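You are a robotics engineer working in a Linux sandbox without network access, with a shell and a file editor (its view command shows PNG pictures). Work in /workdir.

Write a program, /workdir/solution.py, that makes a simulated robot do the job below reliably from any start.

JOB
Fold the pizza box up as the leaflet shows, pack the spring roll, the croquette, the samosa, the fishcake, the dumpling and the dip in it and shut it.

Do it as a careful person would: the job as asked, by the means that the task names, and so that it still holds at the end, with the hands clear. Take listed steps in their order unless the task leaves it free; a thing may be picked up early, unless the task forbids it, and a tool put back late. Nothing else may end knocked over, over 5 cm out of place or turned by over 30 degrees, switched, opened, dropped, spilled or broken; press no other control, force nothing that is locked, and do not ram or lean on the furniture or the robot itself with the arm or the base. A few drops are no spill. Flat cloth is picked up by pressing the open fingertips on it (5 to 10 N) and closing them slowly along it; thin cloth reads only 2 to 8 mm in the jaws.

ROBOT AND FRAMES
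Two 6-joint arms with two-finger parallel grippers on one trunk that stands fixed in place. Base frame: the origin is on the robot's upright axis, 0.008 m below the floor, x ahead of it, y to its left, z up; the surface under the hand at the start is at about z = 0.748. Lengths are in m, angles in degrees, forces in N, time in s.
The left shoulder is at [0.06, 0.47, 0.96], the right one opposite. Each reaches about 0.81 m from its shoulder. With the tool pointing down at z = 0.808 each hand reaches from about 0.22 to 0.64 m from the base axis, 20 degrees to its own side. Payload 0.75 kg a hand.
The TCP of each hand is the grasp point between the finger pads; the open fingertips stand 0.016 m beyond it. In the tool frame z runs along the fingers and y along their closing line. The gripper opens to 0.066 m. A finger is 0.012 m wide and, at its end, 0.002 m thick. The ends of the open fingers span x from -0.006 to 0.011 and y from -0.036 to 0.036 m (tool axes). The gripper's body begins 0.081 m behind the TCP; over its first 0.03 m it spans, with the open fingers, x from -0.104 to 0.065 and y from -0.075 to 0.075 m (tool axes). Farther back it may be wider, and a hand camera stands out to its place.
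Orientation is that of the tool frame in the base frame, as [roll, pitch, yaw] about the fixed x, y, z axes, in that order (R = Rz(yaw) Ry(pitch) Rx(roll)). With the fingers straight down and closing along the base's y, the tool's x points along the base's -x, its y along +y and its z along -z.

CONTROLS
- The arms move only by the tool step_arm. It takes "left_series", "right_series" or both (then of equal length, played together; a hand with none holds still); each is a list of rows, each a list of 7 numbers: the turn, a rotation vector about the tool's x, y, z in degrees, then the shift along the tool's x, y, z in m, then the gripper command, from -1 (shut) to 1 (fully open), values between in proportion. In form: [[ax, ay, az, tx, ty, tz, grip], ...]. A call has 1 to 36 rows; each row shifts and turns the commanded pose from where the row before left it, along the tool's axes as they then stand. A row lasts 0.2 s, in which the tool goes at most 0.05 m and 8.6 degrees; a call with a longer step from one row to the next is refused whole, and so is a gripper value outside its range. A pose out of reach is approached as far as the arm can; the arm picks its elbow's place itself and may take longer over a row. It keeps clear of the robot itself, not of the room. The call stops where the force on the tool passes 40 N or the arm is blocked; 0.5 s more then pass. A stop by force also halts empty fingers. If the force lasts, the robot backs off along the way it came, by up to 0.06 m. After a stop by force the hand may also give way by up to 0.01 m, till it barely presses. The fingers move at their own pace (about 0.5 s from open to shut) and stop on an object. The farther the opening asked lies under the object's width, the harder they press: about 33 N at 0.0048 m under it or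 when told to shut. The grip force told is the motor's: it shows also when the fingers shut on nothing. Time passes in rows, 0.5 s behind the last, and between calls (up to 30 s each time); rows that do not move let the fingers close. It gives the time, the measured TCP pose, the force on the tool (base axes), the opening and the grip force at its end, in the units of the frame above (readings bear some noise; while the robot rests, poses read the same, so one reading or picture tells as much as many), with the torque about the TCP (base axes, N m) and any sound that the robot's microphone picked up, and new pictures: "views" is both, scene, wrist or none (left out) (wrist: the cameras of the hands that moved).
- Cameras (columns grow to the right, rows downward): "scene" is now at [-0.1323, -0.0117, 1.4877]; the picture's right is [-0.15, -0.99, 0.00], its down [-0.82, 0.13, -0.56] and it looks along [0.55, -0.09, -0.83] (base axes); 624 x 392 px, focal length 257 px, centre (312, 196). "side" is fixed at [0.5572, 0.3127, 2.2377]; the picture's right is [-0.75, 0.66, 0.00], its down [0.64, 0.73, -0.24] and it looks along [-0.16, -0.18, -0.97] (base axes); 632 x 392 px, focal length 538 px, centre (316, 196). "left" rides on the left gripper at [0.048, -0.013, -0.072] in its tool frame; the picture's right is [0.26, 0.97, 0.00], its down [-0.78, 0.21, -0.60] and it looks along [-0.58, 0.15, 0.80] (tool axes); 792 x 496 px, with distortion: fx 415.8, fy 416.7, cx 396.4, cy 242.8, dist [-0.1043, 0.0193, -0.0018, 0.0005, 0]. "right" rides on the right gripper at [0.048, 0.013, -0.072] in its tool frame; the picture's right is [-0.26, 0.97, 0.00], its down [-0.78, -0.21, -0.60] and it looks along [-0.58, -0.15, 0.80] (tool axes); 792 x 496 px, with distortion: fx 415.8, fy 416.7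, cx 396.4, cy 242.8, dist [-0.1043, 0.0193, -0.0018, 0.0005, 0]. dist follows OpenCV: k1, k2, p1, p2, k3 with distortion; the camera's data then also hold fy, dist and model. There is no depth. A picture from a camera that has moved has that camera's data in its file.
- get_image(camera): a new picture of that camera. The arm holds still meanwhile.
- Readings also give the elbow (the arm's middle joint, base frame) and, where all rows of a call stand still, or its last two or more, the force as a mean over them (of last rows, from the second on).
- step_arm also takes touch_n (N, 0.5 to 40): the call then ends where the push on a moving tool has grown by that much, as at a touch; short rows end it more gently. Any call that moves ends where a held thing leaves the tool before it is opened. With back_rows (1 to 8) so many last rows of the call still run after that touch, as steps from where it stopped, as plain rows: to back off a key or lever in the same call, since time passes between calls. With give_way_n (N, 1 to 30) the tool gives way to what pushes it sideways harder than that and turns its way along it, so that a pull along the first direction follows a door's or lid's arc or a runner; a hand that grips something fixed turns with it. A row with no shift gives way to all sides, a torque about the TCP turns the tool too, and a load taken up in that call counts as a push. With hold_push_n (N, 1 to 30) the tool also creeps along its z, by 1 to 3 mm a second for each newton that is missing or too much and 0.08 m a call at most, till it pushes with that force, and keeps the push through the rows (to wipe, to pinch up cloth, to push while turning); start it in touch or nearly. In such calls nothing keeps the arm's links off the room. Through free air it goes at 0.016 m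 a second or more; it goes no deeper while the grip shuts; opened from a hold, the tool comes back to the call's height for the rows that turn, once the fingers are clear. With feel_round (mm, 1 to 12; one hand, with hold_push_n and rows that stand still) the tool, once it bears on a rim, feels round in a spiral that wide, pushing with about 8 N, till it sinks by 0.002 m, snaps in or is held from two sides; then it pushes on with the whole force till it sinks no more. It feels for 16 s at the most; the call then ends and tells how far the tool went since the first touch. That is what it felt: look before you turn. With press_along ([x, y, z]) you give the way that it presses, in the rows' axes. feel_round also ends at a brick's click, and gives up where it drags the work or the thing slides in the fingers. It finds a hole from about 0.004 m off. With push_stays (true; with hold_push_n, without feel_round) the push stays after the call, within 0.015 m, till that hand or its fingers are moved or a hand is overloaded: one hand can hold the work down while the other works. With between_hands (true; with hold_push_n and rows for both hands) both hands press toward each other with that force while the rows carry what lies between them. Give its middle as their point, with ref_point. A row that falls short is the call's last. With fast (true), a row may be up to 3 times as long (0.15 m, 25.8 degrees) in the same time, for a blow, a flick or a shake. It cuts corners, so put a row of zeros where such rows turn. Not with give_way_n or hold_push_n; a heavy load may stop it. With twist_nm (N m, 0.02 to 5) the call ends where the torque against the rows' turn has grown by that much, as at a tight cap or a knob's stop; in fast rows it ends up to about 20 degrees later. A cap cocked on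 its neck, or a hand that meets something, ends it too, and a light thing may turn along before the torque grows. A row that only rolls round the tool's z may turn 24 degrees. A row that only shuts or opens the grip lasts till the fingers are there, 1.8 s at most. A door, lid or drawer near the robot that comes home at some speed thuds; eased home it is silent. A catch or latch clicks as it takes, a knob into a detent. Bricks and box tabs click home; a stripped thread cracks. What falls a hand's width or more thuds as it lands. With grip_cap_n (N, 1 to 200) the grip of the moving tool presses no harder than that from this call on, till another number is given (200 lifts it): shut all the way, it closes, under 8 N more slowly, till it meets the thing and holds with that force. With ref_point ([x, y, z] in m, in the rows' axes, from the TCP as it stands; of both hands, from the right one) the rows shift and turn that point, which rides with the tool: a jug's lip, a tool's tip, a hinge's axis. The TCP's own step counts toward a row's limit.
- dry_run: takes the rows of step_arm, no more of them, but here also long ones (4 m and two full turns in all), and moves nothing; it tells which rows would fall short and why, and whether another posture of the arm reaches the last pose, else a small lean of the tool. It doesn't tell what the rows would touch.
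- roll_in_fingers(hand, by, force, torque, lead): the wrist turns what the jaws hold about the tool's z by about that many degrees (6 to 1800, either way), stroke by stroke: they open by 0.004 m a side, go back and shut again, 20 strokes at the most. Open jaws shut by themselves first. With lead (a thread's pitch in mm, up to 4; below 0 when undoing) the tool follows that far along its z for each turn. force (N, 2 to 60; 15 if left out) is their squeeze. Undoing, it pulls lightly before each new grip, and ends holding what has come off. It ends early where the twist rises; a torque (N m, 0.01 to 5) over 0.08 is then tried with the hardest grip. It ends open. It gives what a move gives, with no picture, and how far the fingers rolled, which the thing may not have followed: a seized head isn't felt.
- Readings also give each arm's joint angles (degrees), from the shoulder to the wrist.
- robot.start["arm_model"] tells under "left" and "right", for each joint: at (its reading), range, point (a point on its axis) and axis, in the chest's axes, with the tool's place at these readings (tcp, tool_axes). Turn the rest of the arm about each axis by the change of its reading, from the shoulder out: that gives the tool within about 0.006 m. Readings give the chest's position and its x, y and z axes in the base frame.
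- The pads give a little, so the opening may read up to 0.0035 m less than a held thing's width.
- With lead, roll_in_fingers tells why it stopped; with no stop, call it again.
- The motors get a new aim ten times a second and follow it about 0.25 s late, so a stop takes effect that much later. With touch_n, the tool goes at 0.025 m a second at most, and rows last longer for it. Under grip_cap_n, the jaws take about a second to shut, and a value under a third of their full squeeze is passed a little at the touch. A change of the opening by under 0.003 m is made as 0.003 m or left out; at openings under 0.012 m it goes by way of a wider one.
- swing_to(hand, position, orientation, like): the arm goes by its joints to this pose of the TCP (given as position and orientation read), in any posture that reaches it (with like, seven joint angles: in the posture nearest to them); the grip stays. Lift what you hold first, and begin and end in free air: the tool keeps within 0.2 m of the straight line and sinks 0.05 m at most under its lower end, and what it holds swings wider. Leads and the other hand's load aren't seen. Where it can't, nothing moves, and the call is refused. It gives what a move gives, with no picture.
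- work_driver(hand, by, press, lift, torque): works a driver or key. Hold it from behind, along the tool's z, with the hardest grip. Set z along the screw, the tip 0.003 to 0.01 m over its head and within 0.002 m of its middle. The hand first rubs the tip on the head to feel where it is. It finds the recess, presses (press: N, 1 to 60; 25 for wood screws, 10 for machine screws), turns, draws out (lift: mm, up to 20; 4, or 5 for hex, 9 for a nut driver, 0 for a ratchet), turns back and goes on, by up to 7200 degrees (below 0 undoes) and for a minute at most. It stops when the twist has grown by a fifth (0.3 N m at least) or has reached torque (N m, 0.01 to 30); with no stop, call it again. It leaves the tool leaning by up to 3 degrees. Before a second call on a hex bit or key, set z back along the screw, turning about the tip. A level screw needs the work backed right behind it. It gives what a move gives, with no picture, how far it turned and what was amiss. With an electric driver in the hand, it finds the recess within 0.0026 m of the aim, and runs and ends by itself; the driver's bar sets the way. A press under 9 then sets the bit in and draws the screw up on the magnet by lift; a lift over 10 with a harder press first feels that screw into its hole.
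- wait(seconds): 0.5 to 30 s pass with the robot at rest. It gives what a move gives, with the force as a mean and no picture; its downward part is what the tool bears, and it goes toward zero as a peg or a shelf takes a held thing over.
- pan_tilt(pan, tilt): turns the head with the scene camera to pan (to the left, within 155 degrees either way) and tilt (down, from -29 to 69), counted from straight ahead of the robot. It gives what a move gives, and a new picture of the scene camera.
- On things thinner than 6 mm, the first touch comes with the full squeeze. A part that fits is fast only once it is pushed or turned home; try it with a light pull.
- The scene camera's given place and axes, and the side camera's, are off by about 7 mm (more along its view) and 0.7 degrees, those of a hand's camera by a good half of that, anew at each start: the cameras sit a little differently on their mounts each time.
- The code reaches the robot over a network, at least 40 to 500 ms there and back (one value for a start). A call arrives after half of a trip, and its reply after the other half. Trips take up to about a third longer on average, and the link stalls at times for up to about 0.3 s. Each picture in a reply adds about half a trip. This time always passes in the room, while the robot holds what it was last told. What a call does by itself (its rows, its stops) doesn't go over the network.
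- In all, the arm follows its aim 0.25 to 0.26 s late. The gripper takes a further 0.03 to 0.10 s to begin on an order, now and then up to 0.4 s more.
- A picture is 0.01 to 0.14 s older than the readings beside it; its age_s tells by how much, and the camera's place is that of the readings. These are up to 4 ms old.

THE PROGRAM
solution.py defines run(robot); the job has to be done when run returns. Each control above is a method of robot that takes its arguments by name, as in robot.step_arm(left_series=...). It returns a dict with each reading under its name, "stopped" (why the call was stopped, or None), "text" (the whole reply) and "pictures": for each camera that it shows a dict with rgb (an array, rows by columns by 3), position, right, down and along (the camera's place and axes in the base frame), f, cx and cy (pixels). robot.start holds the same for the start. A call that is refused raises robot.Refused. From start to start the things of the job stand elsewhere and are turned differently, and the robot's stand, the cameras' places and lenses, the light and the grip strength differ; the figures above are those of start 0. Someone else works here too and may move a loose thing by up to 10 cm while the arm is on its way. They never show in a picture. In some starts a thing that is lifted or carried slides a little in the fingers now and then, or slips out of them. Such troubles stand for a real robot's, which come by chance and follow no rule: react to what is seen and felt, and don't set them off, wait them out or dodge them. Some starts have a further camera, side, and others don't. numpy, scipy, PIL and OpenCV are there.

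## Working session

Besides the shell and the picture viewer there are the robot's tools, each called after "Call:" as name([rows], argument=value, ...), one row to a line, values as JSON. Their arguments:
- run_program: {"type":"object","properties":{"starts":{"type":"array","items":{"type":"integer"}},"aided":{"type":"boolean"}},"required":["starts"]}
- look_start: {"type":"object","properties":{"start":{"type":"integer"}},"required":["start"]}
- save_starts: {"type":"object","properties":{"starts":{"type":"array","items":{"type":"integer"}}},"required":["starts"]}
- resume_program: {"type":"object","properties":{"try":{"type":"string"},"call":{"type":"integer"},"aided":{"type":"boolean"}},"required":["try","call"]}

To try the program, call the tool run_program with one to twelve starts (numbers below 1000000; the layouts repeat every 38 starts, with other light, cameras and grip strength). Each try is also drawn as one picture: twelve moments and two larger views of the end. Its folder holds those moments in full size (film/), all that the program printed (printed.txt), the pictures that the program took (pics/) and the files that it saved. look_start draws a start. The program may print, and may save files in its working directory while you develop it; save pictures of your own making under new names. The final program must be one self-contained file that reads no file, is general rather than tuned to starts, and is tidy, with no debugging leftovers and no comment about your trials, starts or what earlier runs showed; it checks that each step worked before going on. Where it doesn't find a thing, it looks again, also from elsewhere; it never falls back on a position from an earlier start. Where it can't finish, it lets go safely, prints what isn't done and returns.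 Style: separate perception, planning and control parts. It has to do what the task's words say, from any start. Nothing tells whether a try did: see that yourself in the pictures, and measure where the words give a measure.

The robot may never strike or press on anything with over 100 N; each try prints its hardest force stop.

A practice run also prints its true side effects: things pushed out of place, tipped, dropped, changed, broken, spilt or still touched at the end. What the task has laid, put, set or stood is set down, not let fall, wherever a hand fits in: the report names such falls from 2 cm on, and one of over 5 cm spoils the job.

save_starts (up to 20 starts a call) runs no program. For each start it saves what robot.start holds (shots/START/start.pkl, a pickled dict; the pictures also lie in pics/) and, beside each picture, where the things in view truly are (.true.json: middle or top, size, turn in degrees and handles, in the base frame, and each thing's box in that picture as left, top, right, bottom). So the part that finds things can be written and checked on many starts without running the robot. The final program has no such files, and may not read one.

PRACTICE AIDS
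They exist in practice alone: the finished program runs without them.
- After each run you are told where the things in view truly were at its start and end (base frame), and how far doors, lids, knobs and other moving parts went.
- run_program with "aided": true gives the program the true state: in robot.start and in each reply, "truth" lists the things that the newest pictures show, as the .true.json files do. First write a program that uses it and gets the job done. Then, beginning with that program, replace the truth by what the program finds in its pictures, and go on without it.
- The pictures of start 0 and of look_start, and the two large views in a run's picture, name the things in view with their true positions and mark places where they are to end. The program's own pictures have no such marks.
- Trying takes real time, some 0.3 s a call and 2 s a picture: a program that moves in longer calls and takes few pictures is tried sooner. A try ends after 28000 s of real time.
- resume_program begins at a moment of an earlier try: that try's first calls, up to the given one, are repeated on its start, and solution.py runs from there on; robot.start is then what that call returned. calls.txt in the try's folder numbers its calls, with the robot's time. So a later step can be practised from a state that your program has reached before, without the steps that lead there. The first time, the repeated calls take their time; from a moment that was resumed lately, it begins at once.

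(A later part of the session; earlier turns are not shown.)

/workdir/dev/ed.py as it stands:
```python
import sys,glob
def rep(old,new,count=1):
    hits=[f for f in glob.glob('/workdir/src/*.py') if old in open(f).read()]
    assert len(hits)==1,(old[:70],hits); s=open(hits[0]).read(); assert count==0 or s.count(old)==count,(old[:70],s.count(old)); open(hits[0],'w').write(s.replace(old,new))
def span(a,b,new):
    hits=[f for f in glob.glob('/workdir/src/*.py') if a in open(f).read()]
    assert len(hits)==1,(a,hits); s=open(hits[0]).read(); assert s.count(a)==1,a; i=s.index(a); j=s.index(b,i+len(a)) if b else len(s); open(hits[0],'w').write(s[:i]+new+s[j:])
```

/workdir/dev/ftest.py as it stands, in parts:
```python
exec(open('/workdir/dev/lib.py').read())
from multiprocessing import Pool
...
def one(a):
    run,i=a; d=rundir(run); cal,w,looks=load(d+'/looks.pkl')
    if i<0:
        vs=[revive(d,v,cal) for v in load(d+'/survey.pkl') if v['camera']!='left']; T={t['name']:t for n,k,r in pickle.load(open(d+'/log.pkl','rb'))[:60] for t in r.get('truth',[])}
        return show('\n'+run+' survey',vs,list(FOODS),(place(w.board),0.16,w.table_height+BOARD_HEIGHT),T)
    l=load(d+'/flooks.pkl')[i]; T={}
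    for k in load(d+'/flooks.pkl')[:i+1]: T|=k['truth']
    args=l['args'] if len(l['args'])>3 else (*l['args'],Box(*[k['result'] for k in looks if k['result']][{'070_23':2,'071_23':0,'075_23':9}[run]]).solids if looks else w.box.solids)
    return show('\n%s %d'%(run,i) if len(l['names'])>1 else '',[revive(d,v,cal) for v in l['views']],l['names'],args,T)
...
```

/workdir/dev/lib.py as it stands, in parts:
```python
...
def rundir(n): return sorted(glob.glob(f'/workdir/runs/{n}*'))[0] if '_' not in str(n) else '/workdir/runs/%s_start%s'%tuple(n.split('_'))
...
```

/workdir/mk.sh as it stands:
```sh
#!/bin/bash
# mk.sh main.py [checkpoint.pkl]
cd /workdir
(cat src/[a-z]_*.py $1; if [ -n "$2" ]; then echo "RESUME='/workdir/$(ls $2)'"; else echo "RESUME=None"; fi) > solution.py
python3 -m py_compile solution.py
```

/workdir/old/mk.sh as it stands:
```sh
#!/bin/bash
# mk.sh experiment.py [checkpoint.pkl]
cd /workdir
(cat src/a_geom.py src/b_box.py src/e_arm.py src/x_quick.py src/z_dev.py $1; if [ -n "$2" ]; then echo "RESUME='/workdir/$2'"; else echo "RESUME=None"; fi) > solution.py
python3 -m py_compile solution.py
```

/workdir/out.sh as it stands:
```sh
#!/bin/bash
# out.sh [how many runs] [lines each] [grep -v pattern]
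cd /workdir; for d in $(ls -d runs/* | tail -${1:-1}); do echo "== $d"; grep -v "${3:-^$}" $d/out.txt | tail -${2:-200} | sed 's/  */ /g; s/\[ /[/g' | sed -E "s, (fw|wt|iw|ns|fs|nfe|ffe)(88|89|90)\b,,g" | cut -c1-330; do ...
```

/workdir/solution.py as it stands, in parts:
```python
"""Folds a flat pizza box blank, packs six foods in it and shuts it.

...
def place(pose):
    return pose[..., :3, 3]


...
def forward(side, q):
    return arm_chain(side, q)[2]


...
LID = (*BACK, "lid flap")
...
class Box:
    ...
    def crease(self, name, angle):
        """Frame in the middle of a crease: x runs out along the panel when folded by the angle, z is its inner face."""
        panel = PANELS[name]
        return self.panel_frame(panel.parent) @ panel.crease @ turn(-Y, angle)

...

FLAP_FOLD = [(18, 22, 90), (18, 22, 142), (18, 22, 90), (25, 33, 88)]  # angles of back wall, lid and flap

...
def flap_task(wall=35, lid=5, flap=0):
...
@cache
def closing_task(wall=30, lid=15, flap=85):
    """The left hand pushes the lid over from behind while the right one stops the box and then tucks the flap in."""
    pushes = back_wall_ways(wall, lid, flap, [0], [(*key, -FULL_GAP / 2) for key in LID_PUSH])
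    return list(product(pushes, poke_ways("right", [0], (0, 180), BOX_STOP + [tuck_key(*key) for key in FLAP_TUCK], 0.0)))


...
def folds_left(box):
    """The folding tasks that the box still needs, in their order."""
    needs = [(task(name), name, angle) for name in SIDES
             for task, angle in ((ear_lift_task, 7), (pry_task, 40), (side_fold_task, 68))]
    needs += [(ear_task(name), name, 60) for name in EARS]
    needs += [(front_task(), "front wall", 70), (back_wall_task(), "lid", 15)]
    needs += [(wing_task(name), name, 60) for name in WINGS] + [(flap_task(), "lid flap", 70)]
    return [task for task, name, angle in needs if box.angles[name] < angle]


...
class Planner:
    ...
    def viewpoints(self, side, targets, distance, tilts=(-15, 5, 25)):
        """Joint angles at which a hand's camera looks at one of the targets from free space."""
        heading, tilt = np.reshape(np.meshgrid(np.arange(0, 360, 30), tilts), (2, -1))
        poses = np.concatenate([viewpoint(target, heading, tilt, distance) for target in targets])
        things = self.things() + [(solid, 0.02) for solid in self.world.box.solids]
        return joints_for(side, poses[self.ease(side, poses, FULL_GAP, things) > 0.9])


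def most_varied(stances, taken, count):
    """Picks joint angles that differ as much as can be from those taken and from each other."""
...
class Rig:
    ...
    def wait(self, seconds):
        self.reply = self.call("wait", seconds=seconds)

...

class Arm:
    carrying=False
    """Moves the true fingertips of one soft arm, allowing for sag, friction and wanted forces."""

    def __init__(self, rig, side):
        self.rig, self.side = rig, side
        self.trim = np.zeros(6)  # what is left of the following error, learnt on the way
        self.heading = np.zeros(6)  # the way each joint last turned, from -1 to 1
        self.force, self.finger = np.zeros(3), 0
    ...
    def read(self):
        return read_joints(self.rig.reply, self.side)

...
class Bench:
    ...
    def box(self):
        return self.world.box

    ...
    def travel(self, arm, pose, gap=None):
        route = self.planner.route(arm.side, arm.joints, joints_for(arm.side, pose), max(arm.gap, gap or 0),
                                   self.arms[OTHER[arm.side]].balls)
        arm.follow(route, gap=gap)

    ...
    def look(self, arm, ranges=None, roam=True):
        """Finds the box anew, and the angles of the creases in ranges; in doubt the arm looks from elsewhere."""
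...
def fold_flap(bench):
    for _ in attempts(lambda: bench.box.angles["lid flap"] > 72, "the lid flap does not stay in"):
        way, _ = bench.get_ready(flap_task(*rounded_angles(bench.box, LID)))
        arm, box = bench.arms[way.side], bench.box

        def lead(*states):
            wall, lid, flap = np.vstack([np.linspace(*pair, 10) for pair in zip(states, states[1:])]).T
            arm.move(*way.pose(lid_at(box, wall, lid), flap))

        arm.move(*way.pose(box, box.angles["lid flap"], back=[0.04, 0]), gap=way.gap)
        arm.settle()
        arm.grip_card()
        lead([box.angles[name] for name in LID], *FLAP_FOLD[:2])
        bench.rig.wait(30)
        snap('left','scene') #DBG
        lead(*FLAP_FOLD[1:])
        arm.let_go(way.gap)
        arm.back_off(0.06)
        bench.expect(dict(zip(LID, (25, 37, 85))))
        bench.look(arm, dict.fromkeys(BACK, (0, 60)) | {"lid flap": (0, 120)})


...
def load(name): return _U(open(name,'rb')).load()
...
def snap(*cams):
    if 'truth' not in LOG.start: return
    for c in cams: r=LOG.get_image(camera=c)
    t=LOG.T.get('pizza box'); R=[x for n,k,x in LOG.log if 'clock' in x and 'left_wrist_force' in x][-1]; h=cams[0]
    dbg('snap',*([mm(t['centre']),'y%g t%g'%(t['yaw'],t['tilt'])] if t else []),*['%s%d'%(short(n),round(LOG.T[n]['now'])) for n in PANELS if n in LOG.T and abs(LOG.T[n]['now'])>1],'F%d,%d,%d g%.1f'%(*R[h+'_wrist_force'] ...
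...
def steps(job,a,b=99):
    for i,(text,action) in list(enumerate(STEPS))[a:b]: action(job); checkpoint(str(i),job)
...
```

View /tmp/m.png

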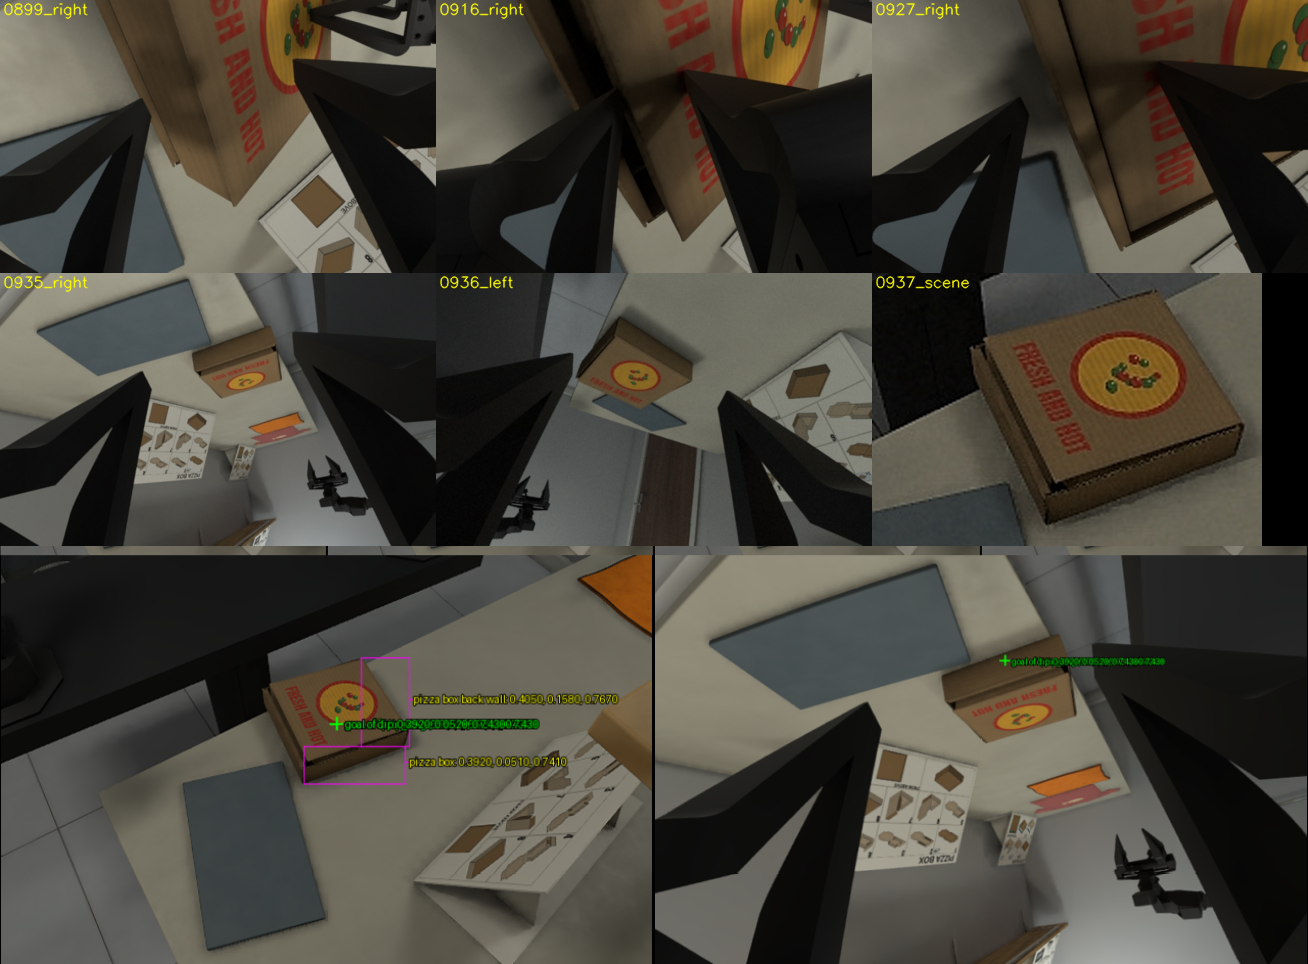

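```bash
cd /workdir; python3 - <<'EOF'
exec(open('/workdir/dev/lib.py').read())
L=pickle.load(open(rundir('078_23')+'/log.pkl','rb'))
for n,k,r in L[-3:]: print(k,[(t['name'].replace('pizza box ',''),t.get('now')) for t in r.get('truth',[])])
exec(open('/workdir/dev/ed.py').read())
rep("(18, 22, 142), (18, 22, 90), (25, 33, 88)]","(18, 22, 125), (18, 22, 90), (25, 33, 78)]")
rep('bench.box.angles["lid flap"] > 72','bench.box.angles["lid flap"] > 62')
rep('(flap_task(), "lid flap", 70)','(flap_task(), "lid flap", 60)')
rep("dict(zip(LID, (25, 37, 85)))","dict(zip(LID, (30, 10, 75)))")
rep("def closing_task(wall=30, lid=15, flap=85)","def closing_task(wall=30, lid=5, flap=75)")
EOF
cat > /tmp/main.py <<'EOF'
def main(bench):
    steps(bench,6,8); steps(bench,14,15)
    arm=bench.arms['right']
    for q in most_varied(bench.planner.viewpoints('right',[place(bench.box.crease('wall top',0))],0.25),[arm.joints],2):
        bench.travel(arm,forward('right',q)); bench.look(arm,{"back wall": (80, 92), "lid": (70, 96)}); snap('right','left','scene'); bench.rig.wait(20); snap('right','left','scene')
EOF
./mk.sh /tmp/main.py runs/075_start23/ck_5.pkl;  sed -i 's/^class Arm:$/class Arm:\n    carrying=False/' solution.py
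```

```text
{'camera': 'right'} [('pizza box', None), ('spring roll', None), ('inside', None), ('croquette', None), ('samosa', None), ('fishcake', None), ('dumpling', None), ('dip', None), ('left back ear', 89.8), ('back wall', 87.3)]
{'camera': 'left'} [('pizza box', None), ('spring roll', None), ('inside', None), ('croquette', None), ('samosa', None), ('fishcake', None), ('dumpling', None), ('dip', None), ('left back ear', 89.8), ('back wall', 87.3)]
{'camera': 'scene'} [('pizza box', None), ('spring roll', None), ('inside', None), ('croquette', None), ('samosa', None), ('fishcake', None), ('dumpling', None), ('dip', None), ('left back ear', 89.8), ('back wall', 87.3)]
```

Call:
resume_program(try="075_start23", call=633, aided=true)

```text
start 23: the program ran to its end; ended at 1396 s after 166 calls; force stops 0; side effects: none; picture: runs/079_start23/film.png
truly, at the start (base frame, m): pizza box middle [0.434, 0.171, 0.741], turned -9.0 degrees; spring roll middle [0.429, -0.179, 0.762], turned -102.0 degrees; pizza box inside top [0.435, 0.173, 0.743], turned -9.0 degrees; croquette middle [0.484, -0.236, 0.763], turned -111.0 degrees; samosa middle [0.521, -0.157, 0.76], turned -96.0 degrees; fishcake middle [0.559, -0.262, 0.759], turned -106.0 degrees; dumpling middle [0.597, -0.184, 0.763], turned -114.0 degrees; dip middle [0.653, -0.242, 0.765], turned -91.0 degrees; pizza box left front ear middle [0.288, 0.061, 0.741], turned to -0.0 degrees (shut 90.0, open 0.0); pizza box front wall middle [0.413, 0.04, 0.741], turned to -0.0 degrees (shut 90.0, open 0.0); pizza box wall top middle [0.409, 0.012, 0.741], turned to -0.0 degrees (shut 90.0, open 0.0); pizza box left side middle [0.309, 0.191, 0.741], turned to 0.0 degrees (shut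 90.0, open 0.0); pizza box inner wall middle [0.404, -0.016, 0.741], turned to 0.0 degrees (shut 90.0, open 0.0); pizza box right front ear middle [0.538, 0.02, 0.741], turned to -0.0 degrees (shut 90.0, open 0.0); pizza box right side middle [0.56, 0.151, 0.741], turned to 0.0 degrees (shut 90.0, open 0.0); pizza box left back ear middle [0.33, 0.321, 0.741], turned to 0.0 degrees (shut 90.0, open 0.0)
truly, at the end (base frame, m): pizza box middle [0.38, 0.042, 0.741], turned -8.0 degrees; spring roll middle [0.429, -0.179, 0.762], turned -102.0 degrees; pizza box inside top [0.38, 0.043, 0.743], turned -8.0 degrees; croquette middle [0.484, -0.236, 0.763], turned -111.0 degrees; samosa middle [0.521, -0.157, 0.76], turned -96.0 degrees; fishcake middle [0.559, -0.262, 0.759], turned -106.0 degrees; dumpling middle [0.597, -0.184, 0.763], turned -114.0 degrees; dip middle [0.653, -0.242, 0.765], turned -91.0 degrees; pizza box wall top middle [0.366, -0.061, 0.792], turned to 90.3 degrees (shut 90.0, open 0.0); pizza box front wall middle [0.365, -0.064, 0.767], turned to 89.4 degrees (shut 90.0, open 0.0); pizza box inner wall middle [0.366, -0.057, 0.767], turned to 88.9 degrees (shut 90.0, open 0.0); pizza box lid flap middle [0.367, -0.053, 0.765], turned to 85.8 degrees (shut 90.0, open 0.0); pizza box lid middle [0.381, 0.048, 0.789], turned to 94.0 degrees (shut 90.0, open 0.0); pizza box left lid wing middle [0.285, 0.059, 0.769], turned to 93.1 degrees (shut 90.0, open 0.0); pizza box left side middle [0.279, 0.056, 0.767], turned to 89.6 degrees (shut 90.0, open 0.0); pizza box right lid wing middle [0.476, 0.032, 0.769], turned to 91.3 degrees (shut 90.0, open 0.0)
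truly, parts that move: pizza box left front ear turns from 90 (shut) to 0 (open) degrees: -0 at the start, -0 to 89.6 on the way, 89.6 at the end; pizza box front wall turns from 90 (shut) to 0 (open) degrees: -0 at the start, -0 to 90.5 on the way, 89.4 at the end; pizza box wall top turns from 90 (shut) to 0 (open) degrees: -0 at the start, -0 to 90.5 on the way, 90.3 at the end; pizza box left side turns from 90 (shut) to 0 (open) degrees: 0 at the start, 0 to 91 on the way, 89.6 at the end; pizza box inner wall turns from 90 (shut) to 0 (open) degrees: 0 at the start, 0 to 88.9 on the way, 88.9 at the end; pizza box right front ear turns from 90 (shut) to 0 (open) degrees: -0 at the start, -0 to 89.6 on the way, 89.6 at the end; pizza box right side turns from 90 (shut) to 0 (open) degrees: 0 at the start, 0 to 89.6 on the way, 89.6 at the end; pizza box left back ear turns from 90 (shut) to 0 (open) degrees: 0 at the start, 0 to 92.9 on the way, 91.4 at the end
```

```bash
cd /workdir; ./out.sh 1 120 "lag .* .* "
```

```text
== runs/079_start23
[642] look 0 box 388 217 y-2.7 err 5 -1 2 -0.7 t0
[656] look 1 box 393 218 y-3.5 err 6 0 2 -0.5 t0
[656] ready l[lf,0,0,1,0.025] r[ns,0.05,35,-1]
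[664] snap 388 216 741 y-4 t0 l7 lf126 fwg91 F-3,4,3 g1.9
[671] look 2 box 393 218 y-3.9 err 5 1 2 -0.9 t0 bw=30 l=10/6 lf=75/75
[671] CK 6 t=1157 real=120
[674] MOVE l[ns,0,0,1] to 388 50 -8
[681] look 3 box 392 216 y-3.5 err 5 0 2 -0.5 t0
[695] look 4 box 388 49 y-7.5 err 4 -2 2 -0.5 t0
[695] CK 7 t=1202 real=161
[701] look 5 box 391 48 y-7.4 err 7 -3 2 -0.4 t0
[701] ready l[0,0] r[0,0]
[709] snap 383 46 741 y-7 t0 bw49 l8 nbe93 nwg93 fbe93 fwg91 F2,-1,-4 g0.0
[713] snap 384 51 749 y-8 t4 bw67 l9 nbe93 fbe93 fwg91 F1,0,-5 g0.0
[716] snap 385 51 753 y-9 t6 bw67 l7 nbe93 fbe93 F0,2,2 g15.6
[719] snap 386 52 761 y-9 t10 bw77 l7 nbe93 fbe93 F0,2,2 g32.3
[722] snap 383 47 741 y-7 t0 bw87 l10 nbe93 nwg93 fbe93 fwg91 F0,1,3 g49.4
[725] snap 383 48 741 y-7 t0 bw88 l11 nbe93 nwg93 fbe93 fwg91 F-3,1,2 g66.1
[728] snap 383 48 741 y-7 t0 bw91 l25 nbe93 nwg93 fbe93 fwg91 F0,5,-2 g66.1
[731] snap 383 47 741 y-7 t0 bw91 l62 lf75 nbe93 fbe93 fwg91 F0,3,-2 g65.7
[732] pusher lag 6
[739] look 6 box 389 45 y-7.5 err 6 -3 2 -0.5 t0 l=63/64
[744] snap 383 49 741 y-8 t0 bw91 l64 lf78 nbe93 fbe93 fwg91 F2,2,0 g61.6
[747] snap 381 47 741 y-8 t0 bw91 l74 lf75 nbe93 fbe93 fwg91 F0,0,1 g61.6
[750] snap 382 50 741 y-7 t0 bw90 l77 lf94 nbe93 fbe93 fwg91 F2,1,0 g35.7
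[753] snap 383 51 741 y-7 t0 bw90 l83 lf98 nbe93 fbe93 F0,-1,3 g30.4
[756] snap 380 42 741 y-8 t0 bw87 l84 lf92 nbe93 fbe93 F-3,-4,2 g60.4
[759] snap 380 42 741 y-8 t0 bw88 l92 lf88 nbe92 fbe92 F0,1,3 g60.4
[764] snap 380 42 741 y-8 t0 bw88 l94 lf86 nbe91 fbe92 F-1,-1,10 g60.8
[773] look 7 box 387 40 y-8.0 err 7 -2 2 -0.0 t0 bw=90/88 l=89
[773] CK 14 t=1324 real=307
[779] look 8 box 385 39 y-8.2 err 5 -3 2 -0.2 t0 bw=89 l=89/94
[782] snap 380 42 741 y-8 t0 l94 lf86 nwg93 fwg91 F-6,-9,-3 g66.1
[786] snap 380 42 741 y-8 t0 l94 lf86 nwg93 fwg91 F-6,-9,-2 g66.1
[792] look 9 box 385 37 y-8.2 err 5 -5 2 -0.2 t0 bw=88 l=95/94
[795] snap 380 42 741 y-8 t0 l94 lf86 nwg93 fwg91 F4,7,0 g66.1
[799] snap 380 42 741 y-8 t0 l94 lf86 nwg93 fwg91 F4,6,0 g66.1
[799] CK end t=1395 real=353
```

```bash
cd /workdir && ls && wc -l src/*.py && cat st.sh mk.sh out.sh
```

```text
__pycache__
calls.py
dev
mk.sh
mont.py
old
out.sh
pics
runs
shots
solution.py
src
st.sh
start0
summ.py
   167 src/a_geom.py
   249 src/b_model.py
   523 src/c_see.py
   479 src/d_plan.py
   105 src/d_zfood.py
   190 src/e_arm.py
   194 src/f_bench.py
   165 src/g_fold.py
    68 src/h_lid.py
   117 src/i_food.py
    63 src/j_shut.py
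    19 src/y_run.py
    90 src/z_dev.py
  2429 total
#!/bin/bash
# st.sh first last [run_start]
cd /workdir; echo "def main(job): steps(job,$1,$2+1)" > /tmp/main.py
if [ -n "$3" ]; then d=runs/${3%_*}_start${3#*_}; ./mk.sh /tmp/main.py $d/ck_$(($1-1)).pkl; grep "CK $(($1-1))" $d/out.txt; else ./mk.sh /tmp/main.py; fi
#!/bin/bash
# mk.sh main.py [checkpoint.pkl]
cd /workdir
(cat src/[a-z]_*.py $1; if [ -n "$2" ]; then echo "RESUME='/workdir/$(ls $2)'"; else echo "RESUME=None"; fi) > solution.py
python3 -m py_compile solution.py
#!/bin/bash
# out.sh [how many runs] [lines each] [grep -v pattern]
cd /workdir; for d in $(ls -d runs/* | tail -${1:-1}); do echo "== $d"; grep -v "${3:-^$}" $d/out.txt | tail -${2:-200} | sed 's/  */ /g; s/\[ /[/g' | sed -E "s, (fw|wt|iw|ns|fs|nfe|ffe)(88|89|90)\b,,g" | cut -c1-330; done
```

```bash
cd /workdir && cat src/a_geom.py src/b_model.py
```

```text
"""Folds a flat pizza box blank, packs six foods in it and shuts it.

The parts, in this order: geometry, models of the robot and the things,
perception, planning, and control (one arm, then the job).
"""

import re
from collections import namedtuple
from functools import cache, cached_property, partial
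from itertools import combinations, product

import cv2
import numpy as np
from scipy.ndimage import distance_transform_edt, label, map_coordinates
from scipy.optimize import least_squares
from scipy.signal import fftconvolve
from scipy.sparse.csgraph import shortest_path
from scipy.spatial import ConvexHull
from scipy.spatial.distance import cdist
from scipy.spatial.transform import Rotation


class Setback(Exception):
    """Something could not be found, planned or done."""


# ===========================================================================
# Geometry (metres and degrees; poses are 4 x 4 matrices or stacks of them)
# ===========================================================================

X, Y, Z = np.eye(3)
SAME = np.eye(4)


def unit(v):
    v = np.asarray(v, float)
    return v / np.maximum(np.linalg.norm(v, axis=-1, keepdims=True), 1e-12)


def shift(x=0.0, y=0.0, z=0.0):
    pose = np.tile(SAME, np.broadcast(x, y, z).shape + (1, 1))
    pose[..., 0, 3], pose[..., 1, 3], pose[..., 2, 3] = x, y, z
    return pose


def turn(axis, degrees):
    x, y, z = axis
    cross = np.array([[0, -z, y, 0], [z, 0, -x, 0], [-y, x, 0, 0], [0, 0, 0, 0]])
    angle = np.radians(np.asarray(degrees, float))[..., None, None]
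    return SAME + np.sin(angle) * cross + (1 - np.cos(angle)) * (cross @ cross)


def flat_pose(x, y, z, yaw):
    return shift(x, y, z) @ turn(Z, yaw)


def step_pose(step):
    """Pose from a rotation vector and a shift."""
    pose = shift(*step[3:])
    pose[:3, :3] = cv2.Rodrigues(np.radians(step[:3]))[0]
    return pose


def step_of(pose):
    return np.r_[Rotation.from_matrix(pose[:3, :3]).as_rotvec(degrees=True), pose[:3, 3]]


def axes(z, x):
    """Orientation with the given z axis whose x axis lies nearest to the given one."""
    z = unit(z)
    x = unit(x - z * np.dot(x, z))
    pose = SAME.copy()
    pose[:3, :3] = np.column_stack([x, np.cross(z, x), z])
    return pose


def inverse(pose):
    return np.linalg.inv(pose)


def place(pose):
    return pose[..., :3, 3]


def yaw_of(pose):
    return np.degrees(np.arctan2(pose[..., 1, 0], pose[..., 0, 0]))


def apply(pose, points):
    """Takes rows of points from a frame to its parent."""
    return np.asarray(points, float) @ pose[..., :3, :3].swapaxes(-1, -2) + pose[..., None, :3, 3]


def between(start, end, metres, degrees):
    """Poses after start up to end, no farther apart than the given shift and turn."""
    step = step_of(inverse(start) @ end)
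    count = int(np.ceil(max(np.linalg.norm(step[3:]) / metres, np.linalg.norm(step[:3]) / degrees, 1)))
    return [start @ step_pose(step * (i + 1) / count) for i in range(count)]


def is_near(pose, other):
    return len(between(pose, other, 0.02, 8)) == 1


def rectangle(x, y):
    return np.array([(x, -y), (x, y), (-x, y), (-x, -y)])


def circle(radius, corners=12):
    angles = np.arange(corners) * 2 * np.pi / corners
    return radius * np.column_stack([np.cos(angles), np.sin(angles)])


def at_height(outline, z):
    return np.column_stack([outline, np.full(len(outline), z)])


def rim_of(outline, spacing):
    """Points along the sides of an anticlockwise outline, and the outward direction at each."""
    points, outward = [], []
    corners = at_height(outline, 0)
    for a, b in zip(corners, np.roll(corners, -1, 0)):
        count = int(np.linalg.norm(b - a) / spacing)
        points += [a + (b - a) * (i + 0.5) / count for i in range(count)]
        outward += [np.cross(unit(b - a), Z)] * count
    return np.reshape(points, (-1, 3)), np.reshape(outward, (-1, 3))


class Solid:
    """A convex body, given by the planes of its faces."""

    def __init__(self, planes):
        self.planes = planes

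    @classmethod
    def prism(cls, outline, low, high):
        hull = ConvexHull(np.vstack([at_height(outline, low), at_height(outline, high)]))
        return cls(np.unique(hull.equations.round(7) + 0.0, axis=0))

    def at(self, frame):
        return Solid(self.planes @ inverse(frame))

    def heights(self, points):
        """How far the points lie above each face; the first axis counts the faces."""
        flat = self.planes[:, :3] @ points.reshape(-1, 3).T + self.planes[:, 3:]
        return flat.reshape(-1, *points.shape[:-1])

    def distance(self, points):
        return self.heights(points).max(0)

    def hit(self, origin, rays):
        """How far along each unit ray from the origin the body is met."""
        closing = -self.planes[:, :3] @ rays.T
        closing[abs(closing) < 1e-12] = 1e-12
        crossing = self.heights(origin[None]) / closing
        enters = np.where(closing > 0, crossing, 0).max(0)
        leaves = np.where(closing < 0, crossing, np.inf).min(0)
        return np.where((enters < leaves) & (leaves > 0), enters, np.inf)


def depth_behind(solids, origin, points):
    """How far behind each point the line of sight first meets a solid; negative where the point is hidden."""
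    ranges = np.linalg.norm(points - origin, axis=1)
    rays = (points - origin) / ranges[:, None]
    return np.min([solid.hit(origin, rays) for solid in solids], axis=0) - ranges


# ===========================================================================
# Model: the robot
# ===========================================================================
# Hand poses are those of the point midway between the fingertips, with the tool's axes.

HANDS = ("left", "right")
OTHER = {"left": "right", "right": "left"}
SIGN = {"left": 1, "right": -1, "near": -1, "far": 1}
SHOULDER = {side: np.array([0.06, 0.47 * SIGN[side], 0.96]) for side in HANDS}
UPPER_ARM, FOREARM = np.array([0.0595, 0, 0.3]), 0.3
CROOK = np.degrees(np.arctan2(UPPER_ARM[0], UPPER_ARM[2]))
TIP = shift(0.0027, 0, 0.016)  # the fingertips in the tool frame
WRIST_TO_TIP = shift(z=0.1997) @ TIP
FULL_GAP = 0.066
DOWN = turn(Y, 180)
JOINT_LOW = np.array([-170, -100, CROOK + 12, -170, 10, -174])  # short of the stops and of singular postures
JOINT_HIGH = np.array([170, 69.5, 172, 170, 125, 174])
CAMERA_MOUNT = {side: shift(0.0457, -0.0127 * SIGN[side], -0.0885)
                @ axes((-0.5767, 0.1527 * SIGN[side], 0.8026), np.array([0.2559 * SIGN[side], 0.9667, 0]))
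                for side in HANDS}

# Balls (x, y, z, radius) that fill the hand; those of a finger ride on its jaw.
FINGER_BALLS = np.array([(0, 0.001, -0.003, 0.003), (0, 0.002, -0.015, 0.006)] + [
    (s * x, y, z, r) for s in (1, -1)
    for x, y, z, r in ((0.007, 0.005, -0.03, 0.007), (0.011, 0.01, -0.046, 0.009), (0.015, 0.015, -0.066, 0.013))])
HAND_BALLS = np.vstack([
    FINGER_BALLS, FINGER_BALLS * [1, -1, 1, 1],
    [(x, s * y, z, 0.014) for x in (-0.012, 0.012) for s in (1, -1) for y, z in ((0.025, -0.1), (0.064, -0.108))],
    [(0.051, 0.012, -0.101, 0.013), (0.051, -0.012, -0.101, 0.013), (-0.092, 0, -0.136, 0.03),
     (-0.02, 0, -0.136, 0.033), (0, 0, -0.175, 0.043), (0, 0, -0.216, 0.04)]])
BALL_JAW = np.r_[np.repeat([0.5, -0.5], len(FINGER_BALLS)), np.zeros(len(HAND_BALLS) - 2 * len(FINGER_BALLS))]
LINK_SHARES = np.linspace(0, 1, 7)[1:, None]
BALL_RADII = np.r_[HAND_BALLS[:, 3], np.full(2 * len(LINK_SHARES), 0.042)]

PLATFORM = Solid.prism([(-0.18, 0.77), (0.18, 0.77), (0.18, 0.809), (0.179, 0.81), (-0.18, 0.81)], -0.62, 0.62).at(turn(X, 90))
ROBOT_BODY = [PLATFORM] + [Solid.prism(circle(radius, 8) + SHOULDER[side][:2], 0.8, top)
                           for side in HANDS for radius, top in ((0.105, 0.9), (0.06, 1.0))]


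def arm_chain(side, q):
    """Elbow, wrist and hand pose at the joint angles q."""
    q = np.moveaxis(q, -1, 0)
    elbow = shift(*SHOULDER[side]) @ turn(Z, q[0]) @ turn(Y, q[1]) @ shift(*UPPER_ARM)
    wrist = elbow @ turn(Y, q[2]) @ shift(z=FOREARM)
    return place(elbow), place(wrist), wrist @ turn(Z, q[3]) @ turn(Y, q[4]) @ turn(Z, q[5]) @ WRIST_TO_TIP


def forward(side, q):
    return arm_chain(side, q)[2]


def joints_for(side, hand):
    """Elbow-up joint angles for a hand pose; beyond its reach the elbow comes out overstretched."""
    x, y, z = np.moveaxis(place(hand @ inverse(WRIST_TO_TIP)) - SHOULDER[side], -1, 0)
    upper = np.linalg.norm(UPPER_ARM)
    cosine = (x * x + y * y + z * z - upper ** 2 - FOREARM ** 2) / (2 * upper * FOREARM)
    bend = np.arccos(np.clip(cosine, -1, 1)) - np.arccosh(np.maximum(cosine, 1))
    lean = np.arctan2(np.hypot(x, y), z) - np.arctan2(FOREARM * np.sin(bend), upper + FOREARM * np.cos(bend))
    waist, lean, bend = np.degrees([np.arctan2(y, x), lean, bend])
    m = turn(Y, -lean - bend) @ turn(Z, -waist) @ hand
    wrist = np.degrees([np.arctan2(m[..., 1, 2], m[..., 0, 2]), np.arccos(np.clip(m[..., 2, 2], -1, 1)),
                        np.arctan2(m[..., 2, 1], -m[..., 2, 0])])
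    return np.stack([waist, lean - CROOK, bend + CROOK, *wrist], -1)


def hand_balls(hand, gap):
    return apply(hand, HAND_BALLS[:, :3] + np.multiply.outer(gap, BALL_JAW)[..., None] * Y)


def arm_balls(side, q, gap):
    """Middles of the balls of BALL_RADII: hand, forearm and upper arm."""
    elbow, wrist, hand = arm_chain(side, q)
    links = [a[..., None, :] + LINK_SHARES * (b - a)[..., None, :] for a, b in ((wrist, elbow), (elbow, SHOULDER[side]))]
    return np.concatenate([hand_balls(hand, gap), *links], -2)


def read_joints(reply, side):
    """Joint angles that go with the hand pose which the motors report."""
    roll, pitch, yaw = reply[f"{side}_orientation"]
    return joints_for(side, flat_pose(*reply[f"{side}_position"], yaw) @ turn(Y, pitch) @ turn(X, roll) @ TIP)


# ===========================================================================
# Model: the box
# ===========================================================================
# The box frame lies in the middle of the floor panel, half way through the card, with y
# toward the lid and x away from the robot. Outlines are given as on the flat blank.

CARD = 0.003
HALF_WIDTH, HALF_LENGTH, WALL_HEIGHT = 0.1015, 0.1067, 0.0514
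Panel = namedtuple("Panel", "parent crease width outline solid")


def box_panels():
    panels = {}

    def add(name, parent, crease, outward, outline):
        outline = np.array(outline)[ConvexHull(outline).vertices]
        panels[name] = Panel(parent, shift(*crease) @ axes(Z, outward), ((outline - crease) @ outward[:2]).max(),
                             outline, Solid.prism(outline, -CARD / 2, CARD / 2))

    def across(name, parent, outward, inner, outer):
        add(name, parent, (0, inner[1]), outward, [(s * x, y) for x, y in (inner, outer) for s in (1, -1)])

    across("floor", None, Y, (HALF_WIDTH, -HALF_LENGTH), (HALF_WIDTH, HALF_LENGTH))
    across("front wall", "floor", -Y, (0.103, -HALF_LENGTH), (0.103, -0.1578))
    across("wall top", "front wall", -Y, (0.103, -0.1578), (0.0985, -0.1644))
    across("inner wall", "wall top", -Y, (0.0985, -0.1644), (0.0965, -0.2127))
    across("back wall", "floor", Y, (0.102, HALF_LENGTH), (0.102, 0.158))
    across("lid", "back wall", Y, (0.0965, 0.158), (0.0965, 0.36))
    across("lid flap", "lid", Y, (0.093, 0.36), (0.083, 0.403))
    for name in "near", "far":
        s = np.array([SIGN[name], 1])
        add(f"{name} tab", "inner wall", s * (0.056, -0.2127), -Y,
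            s * [(0.038, -0.2127), (0.041, -0.2155), (0.072, -0.2155), (0.075, -0.2127)])
        add(f"{name} side", "floor", s * (HALF_WIDTH, 0), s[0] * X,
            s * [(HALF_WIDTH, -0.1032), (0.1529, -0.1032), (0.1529, 0.1032), (HALF_WIDTH, 0.1032)])
        for end, e in ("front", s * (1, -1)), ("back", s):
            add(f"{name} {end} ear", f"{name} side", e * (0.1285, 0.1032), e[1] * Y,
                e * [(0.1055, 0.1032), (0.1515, 0.1032), (0.1515, 0.1415), (0.142, 0.1612), (0.1055, 0.1612)])
        add(f"{name} wing", "lid", s * (0.0965, 0.273), s[0] * X,
            s * [(0.0965, 0.163), (0.113, 0.1695), (0.122, 0.178), (0.132, 0.193), (0.141, 0.21),
                 (0.141, 0.337), (0.0965, 0.3535)])
    return panels


PANELS = box_panels()
SIDES = ("near side", "far side")
EARS = ("near front ear", "far front ear", "near back ear", "far back ear")
FRONT = ("front wall", "wall top", "inner wall")
BACK = ("back wall", "lid")
LID = (*BACK, "lid flap")
WINGS = ("far wing", "near wing")


def carried_by(names):
    """The named panels and all that hang on them."""
    found = set(names)
    for name, panel in PANELS.items():
        if panel.parent in found:
            found.add(name)
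    return found


class Box:
    """Where the box is and how far each panel is folded at its crease."""

    def __init__(self, frame, angles=None):
        self.frame = frame
        self.angles = dict.fromkeys(PANELS, 0.0) | (angles or {})

    def folded(self, angles):
        return Box(self.frame, self.angles | angles)

    def placed(self, frame):
        return Box(frame, self.angles)

    def crease(self, name, angle):
        """Frame in the middle of a crease: x runs out along the panel when folded by the angle, z is its inner face."""
        panel = PANELS[name]
        return self.panel_frame(panel.parent) @ panel.crease @ turn(-Y, angle)

    def panel_frame(self, name):
        """Takes a panel's points from the flat blank to the base frame."""
        if name == "floor":
            return self.frame
        return self.crease(name, self.angles[name]) @ inverse(PANELS[name].crease)

    @cached_property
    def frames(self):
        return np.stack(np.broadcast_arrays(*[self.panel_frame(name) for name in PANELS]), -3)

    @cached_property
    def solids(self):
        return [panel.solid.at(frame) for panel, frame in zip(PANELS.values(), self.frames)]


# ===========================================================================
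# Model: the other things (frames on the surface that they stand on)
# ===========================================================================

BOARD_OUTLINE, BOARD_HEIGHT = rectangle(0.095, 0.155), 0.01
BOARD = Solid.prism(BOARD_OUTLINE, -0.05, BOARD_HEIGHT)

# The leaflet is a tent. Its frame lies in the middle of the printed face's foot, with x into the tent.
LEAFLET = Solid.prism([(0, 0), (0.193, 0), (0.0965, 0.265)], -0.21, 0.21).at(turn(X, 90))
LEAFLET_FACE = turn(Y, 20) @ axes(-X, -Y)
LEAFLET_PICTURES = [rectangle(0.0358, 0.0358) + (0.0998, 0.0493),
                    np.array([(-0.0903, 0.0135), (-0.0447, 0.0505), (-0.0443, 0.0675), (-0.108, 0.0935),
                              (-0.154, 0.058), (-0.1545, 0.0405)]),
                    np.array([(0.153, 0.1265), (0.1875, 0.1515), (0.138, 0.1705), (0.1015, 0.1455)])]


# A food's outline and height, the share of its height where it is widest, its colour (red over blue and over green,
# as logarithms, against the table's), the turn after which it looks the same, the turn from one good grip to the next,
# the jaws' gap in such a grip, and its place in the box.
Food = namedtuple("Food", "outline height widest tint period grip_step gap slot")


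def rounded_bar(length, width):
    ends = circle(width / 2) @ turn(Z, 15)[:2, :2] * (0.6, 1.035)
    return ends + np.sign(ends) * (length / 2 - 0.29 * width, 0)


def rounded_triangle(radius):
    return circle(radius, 9)[:, ::-1] * np.tile([[1], [0.67], [0.67]], (3, 1))


FOODS = {
    "spring roll": Food(rounded_bar(0.085, 0.027), 0.024, 0.5, (0.8, 0.31), 180, 180, 0.024, (-0.052, 0.035)),
    "croquette": Food(rounded_bar(0.056, 0.029), 0.026, 0.5, (1.0, 0.43), 180, 180, 0.028, (0.052, 0.02)),
    "samosa": Food(rounded_triangle(0.0305), 0.02, 0.5, (0.8, 0.24), 120, 60, 0.049, (0.004, 0.056)),
    "fishcake": Food(circle(0.0245), 0.018, 0.5, (0.8, 0.34), 1, 30, 0.046, (0.0, -0.004)),
    "dumpling": Food(circle(0.0225), 0.026, 0.45, (0.04, 0.0), 1, 30, 0.039, (0.038, -0.046)),
    "dip": Food(circle(0.0225), 0.031, 1.0, (-0.12, 0.0), 1, 30, 0.039, (-0.038, -0.046)),
}
FOOD_SOLIDS = {name: Solid.prism(food.outline, -0.02, food.height) for name, food in FOODS.items()}


class World:
    """What is known of the things on the table."""

    def __init__(self, box, board, leaflet):
        self.box, self.board, self.leaflet = box, board, leaflet
        self.foods = {}  # frames by name
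        self.table_map = None

    @property
    def table_height(self):
        return self.board[2, 3]

    def solids(self):
        return self.box.solids + [FOOD_SOLIDS[name].at(frame) for name, frame in self.foods.items()]

    def in_box(self, frame):
        return all(abs(place(inverse(self.box.frame) @ frame)[:2]) < HALF_WIDTH)

    def on_surface(self, frame):
        """The frame brought to the height of what lies under it."""
        on_board = all(abs(place(inverse(self.board) @ frame)[:2]) < BOARD_OUTLINE.max(0))
        return shift(z=self.table_height + (BOARD_HEIGHT if on_board else CARD * self.in_box(frame)) - frame[2, 3]) @ frame

    def update_box(self, box):
        """What lies in the box has moved with it."""
        motion = box.frame @ inverse(self.box.frame)
        self.foods |= {name: motion @ frame for name, frame in self.foods.items() if self.in_box(frame)}
        self.box = box
```

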